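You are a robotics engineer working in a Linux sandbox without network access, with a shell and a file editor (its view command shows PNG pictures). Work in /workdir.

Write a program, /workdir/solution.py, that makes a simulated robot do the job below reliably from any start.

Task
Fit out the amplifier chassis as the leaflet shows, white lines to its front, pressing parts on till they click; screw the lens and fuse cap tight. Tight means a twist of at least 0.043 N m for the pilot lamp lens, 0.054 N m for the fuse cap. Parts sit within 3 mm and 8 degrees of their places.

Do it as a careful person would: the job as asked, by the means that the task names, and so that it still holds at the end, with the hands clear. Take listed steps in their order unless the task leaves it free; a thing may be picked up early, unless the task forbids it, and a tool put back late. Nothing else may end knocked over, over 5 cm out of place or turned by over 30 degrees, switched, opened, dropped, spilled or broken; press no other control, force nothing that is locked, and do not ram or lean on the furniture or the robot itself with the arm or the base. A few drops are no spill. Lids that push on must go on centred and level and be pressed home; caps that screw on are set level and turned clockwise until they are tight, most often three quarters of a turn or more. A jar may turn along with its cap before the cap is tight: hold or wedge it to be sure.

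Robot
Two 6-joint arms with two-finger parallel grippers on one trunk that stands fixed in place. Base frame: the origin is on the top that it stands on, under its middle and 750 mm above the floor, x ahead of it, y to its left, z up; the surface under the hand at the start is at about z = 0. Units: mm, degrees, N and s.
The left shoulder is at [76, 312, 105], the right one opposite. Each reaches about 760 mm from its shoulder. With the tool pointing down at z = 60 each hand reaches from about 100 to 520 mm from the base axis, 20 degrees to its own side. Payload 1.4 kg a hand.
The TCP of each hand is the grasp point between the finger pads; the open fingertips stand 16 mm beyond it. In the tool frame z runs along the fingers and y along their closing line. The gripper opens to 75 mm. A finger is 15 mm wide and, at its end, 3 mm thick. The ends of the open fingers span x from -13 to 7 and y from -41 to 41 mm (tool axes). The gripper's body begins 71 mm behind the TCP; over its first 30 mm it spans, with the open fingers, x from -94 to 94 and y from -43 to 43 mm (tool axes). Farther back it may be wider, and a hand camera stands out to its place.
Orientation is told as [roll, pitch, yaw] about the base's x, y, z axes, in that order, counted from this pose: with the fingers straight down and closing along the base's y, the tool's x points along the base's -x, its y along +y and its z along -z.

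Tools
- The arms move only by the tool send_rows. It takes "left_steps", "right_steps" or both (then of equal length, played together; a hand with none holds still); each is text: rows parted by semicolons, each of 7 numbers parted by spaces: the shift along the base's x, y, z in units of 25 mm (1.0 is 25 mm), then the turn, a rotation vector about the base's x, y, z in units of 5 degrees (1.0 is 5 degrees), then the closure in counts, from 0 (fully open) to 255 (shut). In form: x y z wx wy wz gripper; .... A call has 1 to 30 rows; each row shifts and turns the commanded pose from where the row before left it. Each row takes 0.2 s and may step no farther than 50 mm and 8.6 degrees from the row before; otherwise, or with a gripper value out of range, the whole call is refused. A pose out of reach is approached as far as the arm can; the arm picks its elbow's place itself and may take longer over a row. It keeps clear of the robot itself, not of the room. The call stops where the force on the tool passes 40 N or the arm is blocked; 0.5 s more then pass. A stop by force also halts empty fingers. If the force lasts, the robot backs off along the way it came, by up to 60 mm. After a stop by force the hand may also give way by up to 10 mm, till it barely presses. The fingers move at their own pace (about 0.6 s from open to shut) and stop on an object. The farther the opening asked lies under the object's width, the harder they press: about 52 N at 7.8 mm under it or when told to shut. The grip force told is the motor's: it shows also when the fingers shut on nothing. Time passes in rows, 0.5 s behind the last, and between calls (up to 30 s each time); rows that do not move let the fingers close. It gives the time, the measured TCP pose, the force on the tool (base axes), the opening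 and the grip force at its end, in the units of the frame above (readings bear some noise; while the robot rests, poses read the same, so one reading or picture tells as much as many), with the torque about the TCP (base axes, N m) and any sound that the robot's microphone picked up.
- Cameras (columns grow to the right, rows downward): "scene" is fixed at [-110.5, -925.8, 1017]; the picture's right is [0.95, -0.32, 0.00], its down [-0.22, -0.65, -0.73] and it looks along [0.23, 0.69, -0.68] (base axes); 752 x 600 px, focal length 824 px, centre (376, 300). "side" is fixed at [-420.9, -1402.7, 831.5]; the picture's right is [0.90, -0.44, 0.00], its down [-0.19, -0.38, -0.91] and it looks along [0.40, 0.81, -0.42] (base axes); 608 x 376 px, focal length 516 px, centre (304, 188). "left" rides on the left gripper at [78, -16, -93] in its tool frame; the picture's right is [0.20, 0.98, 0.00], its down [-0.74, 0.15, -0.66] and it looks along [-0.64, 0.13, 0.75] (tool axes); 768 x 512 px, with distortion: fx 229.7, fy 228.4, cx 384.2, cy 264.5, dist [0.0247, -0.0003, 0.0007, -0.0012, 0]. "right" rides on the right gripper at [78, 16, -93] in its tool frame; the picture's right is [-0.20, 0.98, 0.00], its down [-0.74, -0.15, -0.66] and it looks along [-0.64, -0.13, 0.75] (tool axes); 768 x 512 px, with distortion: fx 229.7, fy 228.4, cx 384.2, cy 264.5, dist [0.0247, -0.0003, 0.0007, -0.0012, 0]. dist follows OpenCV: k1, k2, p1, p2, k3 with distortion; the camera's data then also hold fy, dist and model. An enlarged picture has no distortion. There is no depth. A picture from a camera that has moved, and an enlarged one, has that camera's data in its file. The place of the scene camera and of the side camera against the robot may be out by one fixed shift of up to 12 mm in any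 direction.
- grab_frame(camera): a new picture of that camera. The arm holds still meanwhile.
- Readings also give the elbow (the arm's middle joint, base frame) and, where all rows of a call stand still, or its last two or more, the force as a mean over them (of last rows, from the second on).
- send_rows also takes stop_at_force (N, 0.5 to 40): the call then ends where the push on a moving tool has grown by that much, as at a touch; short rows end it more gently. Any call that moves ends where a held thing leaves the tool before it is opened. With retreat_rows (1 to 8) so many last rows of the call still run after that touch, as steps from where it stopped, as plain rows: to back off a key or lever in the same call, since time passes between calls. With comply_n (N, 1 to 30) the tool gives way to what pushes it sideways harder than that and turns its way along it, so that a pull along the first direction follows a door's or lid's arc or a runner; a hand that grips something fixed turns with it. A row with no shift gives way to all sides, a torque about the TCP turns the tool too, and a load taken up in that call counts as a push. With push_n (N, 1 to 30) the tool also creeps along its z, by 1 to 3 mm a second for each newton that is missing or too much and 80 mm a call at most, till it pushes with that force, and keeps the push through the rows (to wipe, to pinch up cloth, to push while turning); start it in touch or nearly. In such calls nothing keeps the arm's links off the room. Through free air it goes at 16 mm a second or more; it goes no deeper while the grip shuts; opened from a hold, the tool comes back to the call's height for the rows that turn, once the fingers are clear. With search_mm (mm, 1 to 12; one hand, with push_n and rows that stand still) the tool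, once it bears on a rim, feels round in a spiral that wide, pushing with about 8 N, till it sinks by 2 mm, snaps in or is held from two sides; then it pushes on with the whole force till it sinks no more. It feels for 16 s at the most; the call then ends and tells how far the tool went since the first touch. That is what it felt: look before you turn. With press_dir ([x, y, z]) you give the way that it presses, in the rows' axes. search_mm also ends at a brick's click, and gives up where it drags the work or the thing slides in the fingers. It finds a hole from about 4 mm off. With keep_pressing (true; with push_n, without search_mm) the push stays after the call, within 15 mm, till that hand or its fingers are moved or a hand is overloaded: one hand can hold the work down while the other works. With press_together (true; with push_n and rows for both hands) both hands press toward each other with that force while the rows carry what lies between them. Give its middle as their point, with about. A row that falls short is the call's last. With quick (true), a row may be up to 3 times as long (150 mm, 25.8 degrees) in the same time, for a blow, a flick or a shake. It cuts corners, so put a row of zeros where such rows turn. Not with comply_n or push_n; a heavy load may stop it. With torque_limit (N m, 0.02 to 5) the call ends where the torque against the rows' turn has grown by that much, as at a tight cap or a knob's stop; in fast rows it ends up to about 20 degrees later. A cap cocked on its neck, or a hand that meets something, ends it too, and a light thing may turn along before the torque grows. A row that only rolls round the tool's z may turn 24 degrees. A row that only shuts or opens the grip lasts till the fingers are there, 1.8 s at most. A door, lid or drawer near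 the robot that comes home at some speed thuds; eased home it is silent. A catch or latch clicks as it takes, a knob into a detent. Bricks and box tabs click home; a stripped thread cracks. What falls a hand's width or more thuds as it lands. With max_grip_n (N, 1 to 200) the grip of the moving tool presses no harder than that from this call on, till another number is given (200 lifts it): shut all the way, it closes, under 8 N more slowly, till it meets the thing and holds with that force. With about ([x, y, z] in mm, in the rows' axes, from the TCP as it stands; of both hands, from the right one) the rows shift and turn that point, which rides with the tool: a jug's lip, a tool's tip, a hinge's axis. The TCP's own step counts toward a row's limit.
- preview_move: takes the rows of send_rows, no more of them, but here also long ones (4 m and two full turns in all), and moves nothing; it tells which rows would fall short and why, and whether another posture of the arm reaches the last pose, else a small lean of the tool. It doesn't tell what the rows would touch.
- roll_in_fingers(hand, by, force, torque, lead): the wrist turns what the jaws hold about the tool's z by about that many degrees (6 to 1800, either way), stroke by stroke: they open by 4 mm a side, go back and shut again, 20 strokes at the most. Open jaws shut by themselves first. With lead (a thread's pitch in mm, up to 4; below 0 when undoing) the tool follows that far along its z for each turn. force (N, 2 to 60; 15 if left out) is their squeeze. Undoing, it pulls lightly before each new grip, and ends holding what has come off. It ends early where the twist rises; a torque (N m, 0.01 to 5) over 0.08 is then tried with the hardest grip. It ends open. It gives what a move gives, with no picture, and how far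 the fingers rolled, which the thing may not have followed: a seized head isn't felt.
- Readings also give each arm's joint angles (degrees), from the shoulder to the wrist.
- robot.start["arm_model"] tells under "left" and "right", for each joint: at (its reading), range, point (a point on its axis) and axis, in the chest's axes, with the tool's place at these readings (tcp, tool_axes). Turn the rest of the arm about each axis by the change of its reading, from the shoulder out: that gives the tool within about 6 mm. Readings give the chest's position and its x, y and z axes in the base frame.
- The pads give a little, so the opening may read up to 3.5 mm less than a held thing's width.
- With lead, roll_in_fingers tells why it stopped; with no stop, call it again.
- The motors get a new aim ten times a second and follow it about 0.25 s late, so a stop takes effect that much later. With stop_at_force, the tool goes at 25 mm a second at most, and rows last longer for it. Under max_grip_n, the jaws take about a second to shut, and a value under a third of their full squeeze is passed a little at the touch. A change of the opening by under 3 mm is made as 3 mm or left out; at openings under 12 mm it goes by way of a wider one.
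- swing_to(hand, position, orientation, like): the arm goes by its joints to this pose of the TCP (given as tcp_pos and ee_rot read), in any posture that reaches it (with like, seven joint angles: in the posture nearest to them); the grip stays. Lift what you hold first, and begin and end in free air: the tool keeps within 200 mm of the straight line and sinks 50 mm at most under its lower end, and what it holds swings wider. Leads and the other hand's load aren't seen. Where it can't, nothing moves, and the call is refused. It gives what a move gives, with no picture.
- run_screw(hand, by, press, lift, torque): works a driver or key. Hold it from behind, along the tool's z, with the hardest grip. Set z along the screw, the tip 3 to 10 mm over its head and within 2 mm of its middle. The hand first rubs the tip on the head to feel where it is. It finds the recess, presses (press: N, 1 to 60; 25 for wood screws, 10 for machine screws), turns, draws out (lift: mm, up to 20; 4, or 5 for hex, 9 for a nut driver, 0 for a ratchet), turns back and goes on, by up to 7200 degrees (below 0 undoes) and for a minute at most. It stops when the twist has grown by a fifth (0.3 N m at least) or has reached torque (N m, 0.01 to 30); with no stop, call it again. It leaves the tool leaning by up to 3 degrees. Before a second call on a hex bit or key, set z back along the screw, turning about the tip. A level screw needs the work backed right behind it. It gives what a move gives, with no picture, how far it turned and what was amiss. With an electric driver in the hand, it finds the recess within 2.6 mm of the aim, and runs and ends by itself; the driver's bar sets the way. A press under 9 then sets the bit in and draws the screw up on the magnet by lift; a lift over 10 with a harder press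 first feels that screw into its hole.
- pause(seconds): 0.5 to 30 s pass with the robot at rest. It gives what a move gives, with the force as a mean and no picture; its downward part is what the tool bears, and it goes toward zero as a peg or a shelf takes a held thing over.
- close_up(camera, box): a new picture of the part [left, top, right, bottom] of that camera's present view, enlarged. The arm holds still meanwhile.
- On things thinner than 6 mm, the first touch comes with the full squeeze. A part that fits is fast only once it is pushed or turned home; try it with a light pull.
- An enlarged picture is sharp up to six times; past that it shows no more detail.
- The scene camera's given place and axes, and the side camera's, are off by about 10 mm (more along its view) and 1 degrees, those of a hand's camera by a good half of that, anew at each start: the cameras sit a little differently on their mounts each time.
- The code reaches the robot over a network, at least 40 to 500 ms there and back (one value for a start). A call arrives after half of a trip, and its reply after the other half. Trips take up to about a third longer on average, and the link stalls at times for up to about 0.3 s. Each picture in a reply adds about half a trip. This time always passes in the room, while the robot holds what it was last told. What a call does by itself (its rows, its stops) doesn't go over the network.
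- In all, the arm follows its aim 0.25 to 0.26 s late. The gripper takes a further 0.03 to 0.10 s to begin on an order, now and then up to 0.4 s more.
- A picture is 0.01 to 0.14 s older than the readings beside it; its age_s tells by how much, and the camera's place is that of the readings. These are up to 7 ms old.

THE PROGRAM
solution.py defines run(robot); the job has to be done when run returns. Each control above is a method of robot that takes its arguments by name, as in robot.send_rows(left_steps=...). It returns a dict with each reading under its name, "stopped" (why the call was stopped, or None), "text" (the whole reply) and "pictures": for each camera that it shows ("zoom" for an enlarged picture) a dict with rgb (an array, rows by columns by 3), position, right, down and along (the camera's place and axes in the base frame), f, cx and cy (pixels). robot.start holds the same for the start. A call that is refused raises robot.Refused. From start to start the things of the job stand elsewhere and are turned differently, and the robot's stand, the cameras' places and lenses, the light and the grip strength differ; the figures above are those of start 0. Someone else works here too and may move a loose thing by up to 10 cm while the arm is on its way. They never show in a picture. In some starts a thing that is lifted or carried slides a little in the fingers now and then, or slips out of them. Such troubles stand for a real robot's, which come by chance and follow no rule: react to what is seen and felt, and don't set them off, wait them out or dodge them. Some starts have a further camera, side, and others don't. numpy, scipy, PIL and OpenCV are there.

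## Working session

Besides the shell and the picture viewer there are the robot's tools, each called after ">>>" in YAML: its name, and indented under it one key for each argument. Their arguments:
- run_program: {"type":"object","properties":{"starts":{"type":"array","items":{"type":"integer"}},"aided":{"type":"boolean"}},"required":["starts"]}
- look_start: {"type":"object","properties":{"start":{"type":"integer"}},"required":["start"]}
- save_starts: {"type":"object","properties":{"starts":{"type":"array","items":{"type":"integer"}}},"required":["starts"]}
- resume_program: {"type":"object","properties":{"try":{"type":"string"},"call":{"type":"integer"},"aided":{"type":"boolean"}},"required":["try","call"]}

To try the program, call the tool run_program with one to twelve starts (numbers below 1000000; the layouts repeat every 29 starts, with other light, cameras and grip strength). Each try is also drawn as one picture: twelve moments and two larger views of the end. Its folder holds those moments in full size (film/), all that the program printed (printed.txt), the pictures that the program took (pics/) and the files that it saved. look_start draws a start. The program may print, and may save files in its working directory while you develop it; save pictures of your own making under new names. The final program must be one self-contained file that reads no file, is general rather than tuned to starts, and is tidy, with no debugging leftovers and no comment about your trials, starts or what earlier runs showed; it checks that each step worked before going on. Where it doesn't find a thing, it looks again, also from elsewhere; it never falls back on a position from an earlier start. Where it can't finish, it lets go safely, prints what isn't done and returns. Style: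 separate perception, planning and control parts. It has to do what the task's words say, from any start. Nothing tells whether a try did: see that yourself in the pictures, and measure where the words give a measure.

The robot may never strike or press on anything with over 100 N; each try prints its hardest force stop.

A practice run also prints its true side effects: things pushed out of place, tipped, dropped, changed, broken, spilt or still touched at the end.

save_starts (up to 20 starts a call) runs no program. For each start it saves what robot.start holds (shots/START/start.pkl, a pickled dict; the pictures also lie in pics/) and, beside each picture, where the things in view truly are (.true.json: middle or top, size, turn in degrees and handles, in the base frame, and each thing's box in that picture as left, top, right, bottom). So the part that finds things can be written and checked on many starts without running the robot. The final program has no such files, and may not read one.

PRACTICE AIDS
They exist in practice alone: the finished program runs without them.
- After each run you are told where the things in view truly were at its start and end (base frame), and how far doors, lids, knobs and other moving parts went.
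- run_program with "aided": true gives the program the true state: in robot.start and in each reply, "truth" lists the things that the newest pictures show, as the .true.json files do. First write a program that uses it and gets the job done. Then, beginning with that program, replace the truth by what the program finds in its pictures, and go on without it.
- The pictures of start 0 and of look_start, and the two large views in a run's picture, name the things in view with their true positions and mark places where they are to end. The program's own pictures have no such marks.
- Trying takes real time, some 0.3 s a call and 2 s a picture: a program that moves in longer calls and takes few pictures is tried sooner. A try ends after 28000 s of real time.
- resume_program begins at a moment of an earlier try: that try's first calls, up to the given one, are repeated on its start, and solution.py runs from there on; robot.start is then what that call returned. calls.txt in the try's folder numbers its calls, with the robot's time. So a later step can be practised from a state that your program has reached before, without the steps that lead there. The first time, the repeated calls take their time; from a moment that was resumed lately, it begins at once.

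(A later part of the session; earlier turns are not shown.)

```bash
cd /workdir && cat src/e_find.py; sed -n 1,140p src/c_register.py
```

```text
# ======================================================================================
# Perception: finding the parts, their exact poses and their white lines
# ======================================================================================


CONVINCING = 0.31


class Ground:
    """The height of what a part can rest on, all over the bench."""

    CORNER, SIZE = vec(-260, -640), (520, 1280)

    def __init__(self):
        x, y = np.meshgrid(*[corner + 0.5 + np.arange(size) for corner, size in zip(self.CORNER, self.SIZE)], indexing="ij")
        self.map = np.zeros(self.SIZE, np.float32)
        for solid in floors() + fixtures():
            dx, dy = np.abs(x - solid.T[0, 3]), np.abs(y - solid.T[1, 3])
            over = np.hypot(dx, dy) < solid.half[0] if solid.round else (dx < solid.half[0]) & (dy < solid.half[1])
            self.map[over] = np.maximum(self.map[over], solid.T[2, 3] + solid.half[2])
        self.furniture = Room(furniture())
        for holes, radius in ((BIG_HOLES, 12.5), (SMALL_HOLES, 8.5), ([FUSE_STAND], 6.0)):
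            for hole in holes:
                self.map[np.hypot(x - hole[0], y - hole[1]) < radius] = MAT_TOP

    def under(self, points):
        cells = np.clip(points[..., :2] - self.CORNER, 0, np.subtract(self.SIZE, 1)).astype(int)
        return self.map[cells[..., 0], cells[..., 1]]

    def gap(self, kind, middles, axes):
        """How far each pose of a part hangs over the ground; below zero it is sunk in."""
        down = unit(axes * axes[:, 2:] - EZ + 1e-4 * EX)
        points = hull_of(kind) @ np.stack([down, np.cross(axes, down), axes], 1) + middles[:, None]
        return (points[..., 2] - self.under(points)).min(1)


@functools.lru_cache(maxsize=None)
def hull_of(kind):
    """Points on a part's surface, counted from its middle."""
    rings = [(h, r) for h, r, _ in kind.outline if r > 0.55 * kind.radius or h == 0]
    if kind.glass:
        rings += [(h, kind.glass[2]) for h in np.linspace(*kind.glass[:2], 5)]
    rings += [((h0 + h1) / 2 + d, r0) for (h0, r0, _), (h1, r1, _) in zip(kind.outline, kind.outline[1:]) if h1 - h0 > 40 for d in (-15, 0, 15)]
    return np.array([r * level(a) + (h - kind.length / 2) * EZ for h, r in rings for a in (0, 60, -60, 180)])


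def support_for(kind, middles, axes, scans, sharpness):
    """How much the pictures speak for each pose, per picture that shows it."""
    total, shown, _ = np.sum([scan.evidence(kind, middles, axes, sharpness) for scan in scans], 0)
    return total / (shown + 0.4)


def likeness(part, scans):
    """How much the pictures speak for a part, per millimetre of its edges; over CONVINCING it is there."""
    total, _, length = np.sum([scan.evidence(part.kind, part.middle[None], part.axis[None], 1) for scan in scans], 0)
    return float(total[0] / (length[0] + 25))


def refine(part, scans, ground, shift, lean, sharpnesses, draws=120):
    """A resting part, moved by about this shift and lean to where it fits the pictures best."""
    kind, middle, R = part.kind, part.middle, part.T[:3, :3]
    for sharpness in sharpnesses:
        def poses(changes):
            return middle + changes[:, :3], unit(R[:, 2] + changes[:, 3:] @ R[:, :2].T)

        def score(changes):
            middles, axes = poses(changes)
            gap = ground.gap(kind, middles, axes)
            return support_for(kind, middles, axes, scans, sharpness) - 0.25 * kind.length * np.log(1 + (gap / 2) ** 2)

        change, fit = best_guess(score, np.diag(vec(shift, shift, shift / 2, *np.radians([lean, lean]))), 2 * draws, 4, draws)
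        (middle,), (axis,) = poses(change[None])
        R, shift, lean = frame_on_axis(axis, R[:, 0]), shift * 0.4, lean * 0.4
    return placed(kind, middle, axis, R[:, 0], fit)


def settled(part, scans, ground, shift, lean, sharpnesses, draws=120):
    """Like refine, but a part is taken to stand quite upright unless the pictures clearly deny it."""
    free = refine(part, scans, ground, shift, lean, sharpnesses, draws)
    if free.tilt > 25:
        return free
    top = free.at(0.8 * free.kind.length)
    upright = placed(part.kind, top - 0.3 * part.kind.length * EZ, EZ, free.T[:3, 0])
    upright = refine(upright, scans, ground, max(shift / 2, free.tilt / 8), 0, sharpnesses, draws // 2)
    upright.score *= 1.15
    return max(free, upright, key=lambda p: p.score)


def rough_poses(kind, spots, ground):
    """Every way that a part may stand, lean or lie over these spots, as middles and axes."""
    axes = [EZ] + [level(a) for a in range(0, 360, 20 if kind.length > 30 else 30)]
    axes += [unit(level(a) + steep * EZ) for steep in (1, 2.6) for a in range(0, 360, 45)] if kind.pins[0] else [-EZ]
    axes = np.repeat(axes, len(spots), 0)
    middles = np.resize(spots, axes.shape)
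    feet = middles - axes * kind.length * 0.4
    level_with = np.where(axes[:, 2] > 0.1, ground.under(feet), np.minimum(ground.under(middles), (ground.under(feet) + ground.under(2 * middles - feet)) / 2 + 5))
    middles[:, 2] = level_with + np.abs(axes[:, 2]) * kind.length / 2 + np.hypot(axes[:, 0], axes[:, 1]) * kind.radius * (1 - 0.6 * axes[:, 2])
    return middles, axes


def square(middle, half):
    return middle[0] - half, middle[0] + half, middle[1] - half, middle[1] + half


def candidates(kind, count, areas, scans, ground):
    """The most likely poses of a kind of part at so many places within areas, fitted to the pictures."""
    spots = np.array([(x, y, 10.0) for x0, x1, y0, y1 in areas for x in np.arange(x0, x1, 4.5) for y in np.arange(y0, y1, 4.5)])
    spots[:, 2] += ground.under(spots)
    spots = spots[ground.furniture.distances(spots).min(1) > 0]
    worth = np.array([scan.worth(spots) for scan in scans]) if len(spots) else np.zeros((len(scans), 0))
    middles, axes = [], []
    for i, scan in enumerate(scans):
        own = spots[(worth.argmax(0) == i) & (worth[i] > 0)]
        if len(own):
            m, a = rough_poses(kind, own, ground)
            score = np.concatenate([scan.evidence(kind, m[k:k + 1500], a[k:k + 1500], 0)[0] for k in range(0, len(m), 1500)])
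            best = np.argsort(-score)[:len(score) // 40 + 20]
            middles.append(m[best])
            axes.append(a[best])
    if not middles:
        return []
    middles, axes = np.concatenate(middles), np.concatenate(axes)
    score = support_for(kind, middles, axes, scans, 0)
    found = []
    for _ in range(count):
        if score.max() < 5:
            break
        near = np.linalg.norm(middles - middles[score.argmax()], axis=1) < 9 + 0.25 * kind.length
        local, tried = score * near, []
        while len(tried) < 4 and local.max() > 0.45 * score.max():
            k = local.argmax()
            tried.append(refine(placed(kind, middles[k], axes[k]), scans, ground, 3.5, 10 * (axes[k, 2] < 1), [0], 40))
            local[axes @ axes[k] > 0.75] = 0
        found += [settled(part, scans, ground, 1.6, 5, [1], 60) for part in sorted(tried, key=lambda p: -p.score)[:2]]
        score[near] = 0
    return found


def overlap(a, b):
    """How deep two parts are sunk into each other."""
    balls = a.balls()
    return float((balls[:, 3] - Room(b.solids()).distances(balls[:, :3]).min(1)).max())


def find_parts(wanted, areas, scans, ground, known=()):
    """Up to the wanted number of each kind of part within areas, other than the known ones.

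    The most convincing is taken first, and what it hides no longer speaks for any other."""
    options = [part for kind, count in wanted.items() if count for part in candidates(kind, count + 3, areas, scans, ground)]
    found = []
    while True:
        options = [part for part in options if sum(other.kind is part.kind for other in found) < wanted[part.kind]
                   and ground.furniture.distances(part.middle[None]).min() > 0.4 * part.kind.radius
                   and all(overlap(part, other) < 5 for other in found[-1:] or known)]
        merits = [likeness(part, scans) for part in options]
        merits = [part.score * min(merit, 0.8) * (merit > CONVINCING) for part, merit in zip(options, merits)]
        if max(merits, default=0) < 8:
            return found
        part = settled(options[np.argmax(merits)], scans, ground, 1.2, 3, (1, 2), 80)
        find_line(part, scans)
        found.append(part)
        for scan in scans:
            scan.cover(part.balls())


def find_again(part, scan, ground):
    """Brings a resting part's pose up to date from a close picture; False if it is not there."""
    kind = part.kind
    options = [settled(part, [scan], ground, 2.5, 4, (0, 1), 80)]
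    if likeness(options[0], [scan]) < 0.6:
        options += candidates(kind, 1, [square(part.middle, 27.1)], [scan], ground)
    best = max(options, key=lambda option: option.score)
    if not kind.pins[0]:
        reverse = settled(placed(kind, best.middle, -best.axis), [scan], ground, 1.2, 2, (1,), 50)
        best = reverse if reverse.score > best.score + 4 else best
    if likeness(best, [scan]) < CONVINCING:
        return False
    best = settled(best, [scan], ground, 0.8, 2, (2,), 80)
    part.line_seen &= norm(best.middle - part.middle) < 4
    part.T = pose(frame_on_axis(best.axis, part.T[:3, 0]), best.T[:3, 3])
    find_line(part, [scan])
    return True


def find_in_hand(part, tool, scan):
    """Brings a held part's pose up to date from a picture; gives whether it has clearly slid."""
    kind, R = part.kind, tool[:3, :3]
    to_middle = (part.middle - apply(tool, 6 * EZ)) @ part.axis
    pivot, leans = part.middle - to_middle * part.axis, np.array([cross(R[:, 1], part.axis), R[:, 1]])

    def fit(spread, sharpnesses, start):
        def poses(changes):
            axes = unit(part.axis + np.radians(changes[:, 3:]) @ leans)
            return pivot + changes[:, :3] @ R.T + to_middle * axes, axes

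        def score(changes):
            return scan.evidence(kind, *poses(changes), sharpness)[0] - 2 * np.sum((changes / spread) ** 2, 1)

        for step, sharpness in enumerate(sharpnesses):
            start = start + best_guess(lambda c: score(start + c), np.diag(spread) * 0.4 ** step, 300, 4, 100)[0]
        (middle,), (axis,) = poses(start[None])
        return placed(kind, middle, axis, part.T[:3, 0], float(score(start[None])[0]))

    kept = fit(vec(1.2, 0.4, 0.9, 1.6, 0.6), (1, 2), np.zeros(5))
    moved = fit(vec(5, 0.4, 7, 9, 0.6), (0, 1, 2), np.zeros(5))
    slid = moved.score > kept.score + 0.25 * max(kept.score, 40)
    part.T = (moved if slid else kept).T
    find_line(part, [scan])
    return slid


def find_on_seat(part, scan):
    """Whether a picture shows a part on its seat, where it is thought to be; looks for its white line there."""
    def score(shifts):
        return scan.evidence(part.kind, part.middle + shifts, np.tile(EZ, (len(shifts), 1)), 1)[0]

    seen = Part(part.kind, shifted(part.T, best_guess(score, np.diag(vec(1.2, 1.2, 0.6)), 150, 3, 60)[0]))
    find_line(seen, [scan])
    if seen.line_seen:
        part.T[:3, :3] = seen.T[:3, :3]
    return likeness(seen, [scan]) > CONVINCING


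def line_evidence(part, scan, angles, shifts):
    """For the white line at each angle round a part (rows) and shifted aside (columns):
    how strongly it shows there, and how well that place is seen."""
    R = part.T[:3, :3]
    out = np.array([R @ level(a) for a in angles])[:, None, None, None]
    aside = np.cross(part.axis, out)
    total = weight = 0.0
    for (h0, r0), (h1, r1), width, contrast in part.kind.line:
        heights, radii = (np.linspace(a, b, 7)[:, None, None] for a, b in ((h0, h1), (r0, r1)))
        across = width * vec(-1.15, -0.33, 0.33, 1.15)[:, None] + shifts[:, None, None, None] * (h0 == h1)
        on_side = float(h0 != h1)
        points = part.T[:3, 3] + heights * part.axis + (radii - on_side * across ** 2 / (2 * r1)) * out + across * aside
        normals = unit(out + across / r1 * aside) if on_side else part.axis
        white, seen = scan.whiteness(points)
        facing = np.sum(unit(scan.view.eye - points) * normals, -1)
        sight = (seen * np.clip((facing - 0.12) * 4, 0, 1)).min(-1) * min(1.0, contrast) ** 0.5
        ridge = np.clip((white[..., 1:3].mean(-1) - white[..., ::3].max(-1)) / contrast, -0.3, 2.0)
        total, weight = total + np.mean(ridge * sight, -1), weight + sight.mean(-1)
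    return total, weight


def find_line(part, scans):
    """Turns a part's x to its white line if the pictures show it, else to the side that they show least."""
    if not part.kind.line:
        return
    angles, shifts = np.arange(0, 360, 1.5), np.linspace(-0.8, 0.8, 9)
    total, weight = np.sum([line_evidence(part, scan, angles, shifts) for scan in scans], 0)
    strength = ndimage.gaussian_filter1d(total / (weight + 0.15), 1.5, axis=0, mode="wrap") - 0.12 * shifts ** 2
    sight = weight[:, 4]
    if strength.max() > 0.5:
        part.T, part.line_seen = part.T @ pose(rot(EZ * angles[strength.max(1).argmax()])), True
    elif sight[0] > 0.5 or not part.line_seen:
        likely = ndimage.gaussian_filter1d(np.exp(-6 * sight) * (2 + np.cos(np.radians(angles))), 20, mode="wrap")
        part.T, part.line_seen = part.T @ pose(rot(EZ * angles[likely.argmax()])), False


# ======================================================================================
# Perception: where a camera stands, from the edges of the chassis, the racks and the mat
# ======================================================================================

BRIGHTER = unit(vec(1, 1, 1))


class Edges:
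    """Points on edges, each with its tangent and the change of colour across it."""

    def __init__(self, points, tangents, colours):
        self.points, self.tangents = points, unit(tangents)
        self.colours = np.broadcast_to(unit(colours), points.shape)

    def __len__(self):
        return len(self.points)

    def __getitem__(self, chosen):
        return Edges(self.points[chosen], self.tangents[chosen], self.colours[chosen])

    @staticmethod
    def joined(parts):
        return Edges(*[np.concatenate([getattr(e, name) for e in parts]) for name in ("points", "tangents", "colours")])

    @staticmethod
    def circle(centre, radius, outward, count=20):
        a = np.linspace(0, 2 * math.pi, count, endpoint=False)
        u = np.column_stack([np.cos(a), np.sin(a), 0 * a])
        return Edges(centre + radius * u, np.cross(EZ, u), outward)

    @staticmethod
    def line(corners, rightward, spacing):
        parts = []
        for a, b in zip(corners[:-1], corners[1:]):
            count = max(1, round(norm(b - a) / spacing))
            points = a + np.outer((np.arange(count) + 0.5) / count, b - a)
            parts.append(Edges(points, np.tile(b - a, (count, 1)), rightward))
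        return Edges.joined(parts)

    @staticmethod
    def rectangle(outline, z, outward, spacing):
        x0, x1, y0, y1 = outline
        corners = [vec(x, y, z) for x, y in ((x0, y0), (x1, y0), (x1, y1), (x0, y1), (x0, y0))]
        return Edges.line(corners, outward, spacing)

    def in_picture(self, view, T=None):
        """The edges' pixels and their normals there."""
        pixels = view.project(self.points, T)
        t = unit(view.project(self.points + 0.1 * self.tangents, T) - pixels)
        return pixels, np.column_stack([-t[:, 1], t[:, 0]])


def bench_edges():
    wood = vec(1, 0.7, 0.3)
    parts = [Edges.rectangle(STRIP, CHASSIS_TOP + 0.4, vec(-0.6, 1, 1), 7),
             Edges.rectangle(MAT, MAT_TOP, vec(1, 0.3, -0.8), 9),
             Edges.rectangle(BIG_RACK, BIG_RACK_TOP + 0.3, -wood, 8),
             Edges.rectangle(SMALL_RACK, SMALL_RACK_TOP + 0.3, -wood, 7),
             Edges.circle(FUSE_HOLDER + 0.3 * EZ, 3.6, BRIGHTER, 10),
             Edges.circle(FUSE_HOLDER + 0.3 * EZ, 6.7, vec(1, 0.1, 0.1), 12)]
    ends = Edges.rectangle(CHASSIS, CHASSIS_TOP + 0.4, -BRIGHTER, 8)
    parts.append(ends[np.abs(ends.tangents[:, 0]) > 0.5])
    for p in OCTAL_SOCKETS:
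        parts += [Edges.circle(p + 0.3 * EZ, 10.2, vec(1, 0.6, 0.5)), Edges.circle(p + 0.3 * EZ, 16.3, vec(0, 1, 1))]
    for p in NOVAL_SOCKETS:
        parts += [Edges.circle(p + 0.3 * EZ, 6.5, BRIGHTER, 16), Edges.circle(p + 0.3 * EZ, 10.6, -BRIGHTER, 16)]
    parts += [Edges.circle(p + 0.3 * EZ, 11.0, BRIGHTER, 16) for p in BIG_HOLES]
    parts += [Edges.circle(p + 0.3 * EZ, 7.3, BRIGHTER, 14) for p in SMALL_HOLES]
    return Edges.joined(parts)


def nudged(T, change):
    """T shifted by the first three numbers and turned about its own axes by the last three."""
    return pose(T[:3, :3] @ rot(change[3:]), T[:3, 3] + change[:3])


def nudge_between(A, B):
    return np.concatenate([B[:3, 3] - A[:3, 3], cv2.Rodrigues(A[:3, :3].T @ B[:3, :3])[0].ravel() * 180 / math.pi])


def project_nudged(view, points, changes):
    """The pixels of the points for many small changes of the camera's pose."""
    R = view.T[:3, :3] @ Rotation.from_rotvec(changes[:, 3:], degrees=True).as_matrix()
    return view.pixels_of((points - view.eye - changes[:, None, :3]) @ R)


def best_guess(score, spread, first=2000, rounds=6, draws=400):
    """The vector near zero that scores best, by drawing ever closer round the best so far.

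    spread is a square root of the covariance to begin with."""
    random = np.random.default_rng(0)
    guesses = random.normal(size=(first, len(spread))) @ spread.T
    guesses[0], kept = 0, draws // 20
    for step in range(rounds + 1):
        scores = np.concatenate([score(guesses[i:i + 210]) for i in range(0, len(guesses), 210)])
        best = guesses[np.argsort(-scores)[:kept]]
        noise = random.normal(size=(draws, len(spread))) @ spread.T * 0.55 ** (step + 1)
        guesses = np.concatenate([best, best[random.integers(0, kept, draws)] + noise])
    return best[0], float(scores.max())


def slopes(view, blur):
    """The picture's relative change per pixel along its rows and its columns, as six channels."""
    smooth = view.blurred(blur) + 12.0
    return [cv2.Sobel(smooth, -1, dx, 1 - dx) / (8 * smooth) for dx in (1, 0)]


def edge_strength(view, gradient, pixels, normals, colours):
    across = view.sample(pixels, gradient[0]) * normals[:, :1] + view.sample(pixels, gradient[1]) * normals[:, 1:]
    return np.sum(across * colours, -1) * view.inside(pixels)


def nearest_edges(view, pixels, normals, colours, reach):
    """How far along each normal the edge truly lies, and how strong it is."""
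    steps = np.arange(-reach - 1.5, reach + 1.51, 0.5)
    profile = view.sample(pixels[:, None] + steps[:, None] * normals[:, None], view.blurred())
    profile = np.einsum("nkc,nc->nk", profile, colours / (profile.mean(1) + 12.0))
    slope, steps = profile[:, 2:] - profile[:, :-2], steps[1:-1]
    k = np.argmax((slope * np.exp(-0.5 * (steps / reach) ** 2))[:, 1:-1], 1) + 1
    before, peak, after = (slope[np.arange(len(k)), k + d] for d in (-1, 0, 1))
    between = np.clip(0.5 * (before - after) / np.minimum(before - 2 * peak + after, -1e-6), -1, 1)
    return steps[k] + 0.5 * between, peak * (peak >= before) * (peak >= after)


def edges_in_sight(view, edges, room):
    rise = unit(view.eye - edges.points)[:, 2]
    edges = edges[view.shows(edges.points, 4) & (rise > 0.45)]
    return edges[~room.hides(view.eye, edges.points)] if len(edges) else edges


def search_colours(view, spread):
    """Moves the camera to where the red strip and the blue mat fit the picture best."""
    grid = np.stack(np.meshgrid(np.arange(10.0, view.width, 13), np.arange(4.0, 200, 7)), -1).reshape(-1, 2)
    r, g, b = np.log(view.sample(grid, view.blurred()) + 8.0).T
    red, blue = np.clip((r - g - 0.35) * 4, -1, 1), np.clip((b - r - 0.22) * 5, -1, 1)
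    rays = view.rays(grid) @ view.T[:3, :3]

    def score(changes):
```

```bash
cd /workdir && cat l.sh b.sh; ls runs | tail -15; grep -v "joints allow a turn" runs/024_start120/log.txt | cut -c1-210 | sed -n 18,150p
```

```text
#!/bin/sh
cat $(ls -d runs/*/ | tail -1)log.txt | cut -c1-${1:-260}
#!/bin/sh
# ./b.sh NAME: src + logging harness + exp/NAME.py ; ./b.sh alone: the deliverable
if [ -z "$1" ]; then cat src/*.py > solution.py; else cat src/*.py exp/h.py exp/$1.py > solution.py; fi; python -c "import ast;ast.parse(open('solution.py').read())"
023_start17
023_start46
023_start75
024_start120
024_start123
024_start141
024_start29
024_start36
024_start41
024_start65
024_start70
024_start76
024_start87
024_start94
024_start99
  79   117      red knob [-100.4 -359.3 19.3] t0.0 l-117 sc101
  79   117      shield [ 80.7 -334.9 41.2] t0.0 | err [1. 0.1 0.2] t0 sc95
  79   117      pilot lam [ 53.1 -229.4 19.2] t0.0 | err [ 0.4 -0.4 2.2] t0 sc86
  79   117      fuse cap [ 89.5 -434.9 21.6] t0.0 | err [ 0.8 0.1 -0.4] t0 sc63
  79   117 SEAT first power socket power tube cpu 42 mem 318 real 332
  79   117  TAKE left SEAT c4.0 [72.1 251.1 51.9] t0 lean12 h51 gap28 tool12>12 to [51. 140. 61.] t0
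  82   120   again #16 cam0.3 True moved 1.4 like 0.75 power tub [ 72.8 250.7 50.7] t0.0 l150 | err [ 1.1 -0.3 -0.3] t0 dl-0
  85   124     settle 2.5/0.4 > 1.2/0.3 in 1
  86   126   grip moved [-0.1 0.6 1.1] foot[72.8 250.7 12.2] t0.0 F[-0.5 0.6 1.3] Mz0.02 gap27.2 g58 aim[0.1 0.1 -0.2]
  87   127   taken True foot[70.5 249. 32.8] t0.6 F[1. 0.1 -0.5] Mz0.02 gap27.2 g58 aim[1.5 1.3 4.4]
  90   130   inhand #17 cam0.5  by [0. 0.7 0.1] like 0.64 power tub [ 52.3 142.6 121.7] t0.5 l-180 | err [ 0.6 -0.4 0.7] t1 dl-1
  95   135     glide 1 foot[53.2 140. 72.3] t0.6 F[0.2 1. 4. ] Mz0.04 gap27.2 g58 aim[-1.8 0.1 -6.3]
  96   141     glide 26 foot[50.7 140.3 67. ] t0.3 F[1.3 -0.4 0.3] Mz0.01 gap27.2 g58 aim[0.1 -0.1 -1.7]
  96   141   slip_past True
  97   143   press 12 foot[49.1 140.4 61.4] t1.3 F[-1. 0.1 5.9] Mz-0.02 gap27.2 g58 aim[-11.1 -2.4 -11.7] 
  98   144   press 20 foot[49.1 139.9 60.4] t0.8 F[0.5 0. 18.1] Mz0.06 gap27.2 g58 aim[-19.7 -3.9 -26.8] 
  99   145   press 28 foot[46.9 139.7 56.2] t1.6 F[0. -0.8 23. ] Mz0.01 gap27.2 g58 aim[-27.7 -5.2 -33.7] 
 100   146   press 35 foot[46.5 138.8 54.5] t1.6 F[0.6 1.2 32.8] Mz-0.03 gap27.2 g58 aim[-36.6 -6. -44.1] CLICK
 102   150   release foot[50.4 140.3 60.7] t0.3 F[1.3 0.7 5.2] Mz-0.04 gap27.2 g58 aim[0.5 -0.6 -6.2] moved [-0.2 -0.3 0.2]
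 105   152   onseat #18 cam0.2 True like 0.69 power tub [ 51. 140. 99.5] t0.0 l-179 | err [0.3 0. 0.5] t0 dl1
 105   152 SEAT second power socket power tube cpu 43 mem 318 real 432
 105   152  TAKE left park c40.2 [17.2 434.2 24.7] t94 lean90 h18 gap32 tool10>0 to [-131.5 520. 16. ] t90
 108   158   again #19 cam0.2 True moved 0.7 like 1.01 power tub [ 17.4 434.7 24.2] t91.7 l-48? | err [0.7 0.7 0.2] t93
 111   162 PRINT power tube: the fingers met something on their way to the power tube
 111   162  TAKE left park c41.4 [17.4 434.7 24.2] t92 lean105 h43 gap28 tool15>21 to [-131.5 520. 16. ] t90
 114   165   again #20 cam0.5 True moved 0.3 like 0.96 power tub [ 17.7 434.7 24.3] t91.5 l-47? | err [1. 0.7 0.3] t93
 117   168     settle 3.7/0.6 > 2.5/0.2 in 2
 118   169 PRINT power tube: the fingers met something on their way to the power tube
 118   169  TAKE left park c41.2 [17.7 434.7 24.3] t91 lean90 h18 gap32 tool4>0 to [-131.5 520. 16. ] t90
 121   173   again #21 cam0.4 True moved 0.8 like 1.02 power tub [ 17. 434.3 24.6] t91.6 l-48? | err [0.3 0.3 0.6] t93
 124   177     settle 2.6/0.4 > 1.7/0.3 in 1
 125   178   grip moved [0.1 -0.3 -0.2] foot[-10.2 407.1 25.7] t91.6 F[-0.6 -0.2 1.3] Mz0.02 gap31.0 g58 aim[0.1 -0.4 1. ]
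 126   181   taken True foot[-21.5 426.1 45.7] t92.3 F[-1.2 -2.1 -1.4] Mz-0.01 gap31.0 g58 aim[-1.5 3.1 5.6]
 127   186    travel off 5.9/0.6 5s [89.7 34.7 76.9 67.4 -0.5 -89.1] [90. 34.6 78.5 65.9 0.1 -88.8]
 129   186   inhand #22 cam0.2  by [-2.1 -0.2 0.9] like 0.73 power tub [-172.9 520.9 37.1] t90.2 l89? | err [ 0.4 -0.1 0.1] t90
 130   189     glide 1 foot[-132.9 520.6 15.4] t90.3 F[-0.1 -0.6 2.1] Mz-0.02 gap31.0 g57 aim[1.4 -0.7 -3.4]
 131   190     glide 1 foot[-133.1 520.5 15.7] t90.3 F[-0.5 -0.5 1. ] Mz0.00 gap31.0 g57 aim[1.7 -0.6 -0.6]
 131   190   touch_down None
 132   191   release foot[-133.1 520.5 15.7] t90.3 F[-0.5 -0.5 1. ] Mz0.00 gap31.0 g57 aim[1.7 -0.6 -0.6] moved [0. -0. -0.5]
 133   192  TAKE left park c19.9 [-171.6 520.5 15.6] t90 lean66 h58 gap28 tool24>66 to [-95. 430. 9.] t0
 136   195   again #23 cam0.3 True moved 4.8 like 0.65 power tub [-174.3 516.6 16.2] t94.2 l79? | err [ 1. -0.4 0.2] t93
 140   201   grip moved [0.3 -0.4 0.1] foot[-135.9 515.6 19. ] t94.2 F[-1. -0.3 0.2] Mz-0.01 gap27.2 g58 aim[-0.6 -0.4 -0. ]
 141   203   taken True foot[-130.5 516.7 42. ] t94.5 F[-0.1 -0.5 -0.7] Mz0.01 gap27.2 g58 aim[-0.4 -0.8 2.8]
 144   209   inhand #24 unplaced cam0.0  by [-0.4 0.3 -4.4] like 0.60 power tub [-95.7 431.1 59.3] t0.8 l6? | err [ 2.6 -1.9 -0.7] t1 dl-78
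 145   211     glide 1 foot[-94. 430.4 7.9] t0.8 F[-1. 0.8 0.7] Mz0.00 gap27.2 g58 aim[-0.8 0.3 -2.8]
 146   212     glide 1 foot[-93.8 429.8 8. ] t0.7 F[0.1 -0.4 -0.9] Mz-0.06 gap27.2 g58 aim[-0.7 0.7 -0.5]
 146   212   touch_down None
 147   213   release foot[-93.8 429.8 8. ] t0.7 F[0.1 -0.4 -0.9] Mz-0.06 gap27.2 g58 aim[-0.7 0.7 -0.5] moved [0.1 0.6 1.1]
 148   215  TAKE left SEAT c4.9 [-94.1 429.4 46.5] t1 lean12 h65 gap28 tool12>12 to [51. 78. 61.] t0
 149   221    travel off 5.0/0.5 7s [72.7 15.8 87.6 76.8 -11.9 -96.7] [72.5 15.7 88.7 76.2 -11.8 -97.2]
 151   221   again #25 cam0.8 True moved 4.5 like 0.79 power tub [-97.2 432.6 47.3] t0.0 l96? | err [ 0.1 -0.4 -0.7] t0 dl12
 154   224   again #26 cam0.2 True moved 0.8 like 0.98 power tub [-96.5 432.2 47.4] t0.0 l84 | err [ 0.8 -0.8 -0.6] t0 dl-0
 154   224   taken False 
 154   224  TAKE left SEAT c8.0 [-96.5 432.2 47.4] t0 lean12 h65 gap28 tool12>12 to [51. 78. 61.] t0
 158   232   again #27 cam0.1 True moved 1.2 like 1.11 power tub [-95.4 432.7 47.3] t0.0 l84 | err [ 1.9 -0.3 -0.7] t0 dl-0
 161   236     settle 2.0/0.7 > 1.5/0.3 in 1
 162   238   grip moved [-0.3 0.2 -0.2] foot[-95.4 432.7 8.8] t0.0 F[0.5 0.1 0.1] Mz0.01 gap27.2 g58 aim[-0.3 0.3 1.2]
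 163   239   taken True foot[-96. 431.6 31. ] t0.8 F[-0.4 -0.9 -1.1] Mz0.01 gap27.2 g58 aim[-0. 0.1 2.8]
 166   245   inhand #28 cam0.2  by [-1.7 1. 0.5] like 0.73 power tub [ 50.1 80.4 120.5] t0.7 l180 | err [0.4 0.4 1.5] t1 dl-0
 168   248     glide 1 foot[50.5 77.5 66.3] t0.3 F[0.6 0.4 0.2] Mz0.00 gap27.2 g58 aim[0.1 0.8 -0.3]
 168   248   slip_past True
 169   249   press 12 foot[49.8 78.7 62. ] t0.7 F[-0.8 0.3 8.3] Mz0.00 gap27.2 g58 aim[-6.6 2.2 -12.7] 
 170   250   press 20 foot[50.5 79. 60.6] t0.4 F[0.1 0.8 18.4] Mz0.03 gap27.2 g58 aim[-12.6 3.8 -26.4] CLICK
 172   253   release foot[50.8 78.5 61.8] t0.3 F[-2.2 -0.3 -3. ] Mz0.18 gap27.2 g58 aim[0.3 -0.5 -1.2] moved [-0.5 -0.4 -0.1]
 175   255   onseat #29 cam0.3 True like 0.67 power tub [51. 78. 99.5] t0.0 l-180 | err [0.3 0. 0.5] t0 dl0
 175   255 SEAT rectifier socket rectifier cpu 50 mem 318 real 606
 175   255  TAKE left park c46.5 [-49.3 526.4 14.8] t92 lean105 h6 gap32 tool14>21 to [-207.7 541.7 16. ] t90
 179   263   again #30 cam0.4 True moved 1.5 like 0.63 rectifier [-48.2 525.7 15.5] t92.0 l-76 | err [ 1.1 -0.3 -0.5] t92
 182   266     settle 1.6/0.3 > 2.0/0.4 in 2
 183   268 PRINT rectifier: the fingers met something on their way to the rectifier
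 183   268  TAKE left park c47.5 [-48.2 525.7 15.5] t92 lean105 h6 gap32 tool13>21 to [-207.7 541.7 16. ] t90
 186   271   again #31 cam0.2 True moved 1.3 like 0.65 rectifier [-49.1 525.6 14.6] t92.2 l-75 | err [ 0.2 -0.4 -1.4] t92
 190   276     settle 3.8/0.4 > 1.9/0.2 in 1
 191   277   grip moved [-0.6 -0.4 -0.6] foot[-92.1 519.5 16.3] t92.2 F[-0.1 -0.1 0.8] Mz-0.02 gap18.6 g58 aim[0.8 1. 2.3]
 192   279   taken True foot[-94.9 512.4 33.9] t92.5 F[0.3 -0.6 -0.8] Mz0.01 gap18.6 g58 aim[-0.9 3.1 7.9]
 195   282   inhand #32 unplaced cam0.0 SLID by [9.5 -7.5 2.9] like 0.71 rectifier [-160.9 513.7 37.1] t91.0 l-118 | err [ 1.4 -0.3 1.1] t90
 195   282 PRINT rectifier: the rectifier has slid in the fingers
 198   283   inhand #33 unplaced cam0.0  by [-1. 0.3 -2.6] like 0.69 rectifier [-162. 515.3 38.2] t91.6 l-116 | err [ 0.3 0.3 -0.8] t90
 201   287   inhand #34 unplaced cam0.0  by [0.4 0.7 0.4] like 0.73 rectifier [-169.8 520.5 30.2] t90.0 l-90? | err [ 0.5 0.5 -0.8] t89
 202   289     glide 1 foot[-213.3 520.2 16. ] t90.0 F[1.3 -0.5 0.4] Mz0.01 gap18.6 g58 aim[-0.2 -0.2 -4.1]
 203   290     glide 1 foot[-212.8 518.8 16.7] t89.9 F[0.4 -1.1 -0.7] Mz-0.01 gap18.6 g58 aim[-0.7 1.2 -1. ]
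 203   290   touch_down None
 204   291   release foot[-212.8 518.8 16.7] t89.9 F[0.4 -1.1 -0.7] Mz-0.01 gap18.6 g58 aim[-0.7 1.2 -1. ] moved [-0.1 -0. -0.2]
 205   292  TAKE left park c40.3 [-169.3 518.9 16.7] t90 lean90 h58 gap28 tool9>0 to [-126.5 520. 16. ] t90
 208   294   again #35 cam0.3 True moved 2.4 like 0.61 rectifier [-167.6 519.6 15.3] t91.6 l-91? | err [ 1.7 -0.4 -0.7] t92
 213   301   grip moved [-0.1 0.6 -0.2] foot[-211.1 519.8 16.4] t91.6 F[0.8 -1. 0.4] Mz0.01 gap27.2 g58 aim[0.2 -0.3 0.6]
 214   302   taken True foot[-206.9 517.9 33.9] t91.5 F[-0.4 -0.2 -0.8] Mz-0.01 gap27.2 g58 aim[0.2 2.2 8. ]
 215   309    travel off 5.6/0.6 6s [82.6 36.2 74.9 68.5 0.2 83.6] [82.5 35.7 77. 66.5 -0.1 83.9]
 217   309   inhand #36 unplaced cam0.0  by [-0.4 0.6 -0.3] like 0.45 rectifier [-169.7 521.7 35.1] t89.6 l90? | err [ 1.6 0.7 -0.9] t90
 218   311     glide 1 foot[-126.3 520.8 15.2] t89.8 F[0.7 0.3 1.4] Mz0.00 gap27.2 g59 aim[0.1 -1.4 -3.5]
 219   312     glide 1 foot[-126.3 520.7 15.3] t89.8 F[-0.5 0.2 -0.8] Mz0.01 gap27.2 g57 aim[-0.2 -1.3 -0.4]
 219   312   touch_down None
 220   313   release foot[-126.3 520.7 15.3] t89.8 F[-0.5 0.2 -0.8] Mz0.01 gap27.2 g57 aim[-0.2 -1.3 -0.4] moved [0. 0.1 -0. ]
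 221   315  TAKE left park c19.4 [-169.8 521. 15.5] t90 lean50 h51 gap28 tool40>50 to [-95. 430. 9.] t0
 222   318    travel off 5.3/0.4 3s [101. 34. 76.6 72.8 40.1 105.6] [100.9 34.8 76.6 72.6 40.1 106.1]
 224   318   again #37 unplaced cam0.0 True moved 7.1 like 0.58 rectifier [-172.4 527.6 14.9] t92.1 l89? | err [-0.1 -0.4 -0.1] t92
 227   321     settle 1.4/0.3 > 1.4/0.2 in 2
 228   323 PRINT rectifier: the fingers met something on their way to the rectifier
 228   323  TAKE left park c20.2 [-172.4 527.6 14.9] t92 lean66 h68 gap28 tool26>66 to [-95. 430. 9.] t0
 228   323 PRINT rectifier: the left arm finds no clear path
 228   323  TAKE left park c20.1 [-172.4 527.6 14.9] t92 lean57 h57 gap28 tool35>57 to [-95. 430. 9.] t0
 228   323 PRINT rectifier: the left arm finds no clear path
 228   323  TAKE left park c21.4 [-172.4 527.6 14.9] t92 lean50 h51 gap28 tool42>50 to [-95. 430. 9.] t0
 228   323 PRINT rectifier: the left arm finds no clear path
 228   323  TAKE left park c20.8 [-172.4 527.6 14.9] t92 lean50 h58 gap28 tool42>50 to [-95. 295. 9.] t0
 228   323 PRINT rectifier: the left arm finds no clear path
 228   323  TAKE left park c21.4 [-172.4 527.6 14.9] t92 lean57 h57 gap28 tool35>57 to [-95. 430. 9.] t0
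 228   323 PRINT rectifier: the left arm finds no clear path
 228   323  TAKE left park c22.9 [-172.4 527.6 14.9] t92 lean57 h57 gap28 tool35>57 to [-95. 430. 9.] t0
 228   323 PRINT rectifier: the left arm finds no clear path
 228   323  TAKE left park c21.8 [-172.4 527.6 14.9] t92 lean66 h68 gap28 tool26>66 to [-95. 430. 9.] t0
 228   323 PRINT rectifier: the left arm finds no clear path
 228   323  TAKE left park c22.3 [-172.4 527.6 14.9] t92 lean66 h61 gap28 tool26>66 to [-95. 430. 9.] t0
 228   323 PRINT rectifier: the left arm finds no clear path
 228   323  TAKE left park c22.5 [-172.4 527.6 14.9] t92 lean50 h51 gap28 tool42>50 to [-95. 385. 9.] t0
 228   323 PRINT rectifier: the left arm finds no clear path
 228   323  TAKE left park c21.9 [-172.4 527.6 14.9] t92 lean57 h50 gap28 tool35>57 to [-95. 295. 9.] t0
 228   323 PRINT rectifier: the left arm finds no clear path
 228   323  TAKE left park c22.9 [-172.4 527.6 14.9] t92 lean57 h48 gap28 tool35>57 to [-95. 430. 9.] t0
 228   323 PRINT rectifier: the left arm finds no clear path
 228   323  TAKE left park c23.6 [-172.4 527.6 14.9] t92 lean50 h51 gap28 tool42>50 to [-170. 430. 0.] t0
 228   323 PRINT rectifier: the left arm finds no clear path
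 228   323 PRINT Stopped: the rectifier could not be fitted.
 228   323 PRINT While clearing away: the left arm finds no clear path.
 228   323 PRINT LEFT ['rectifier socket'] cpu 89 mem 318 real 728
```

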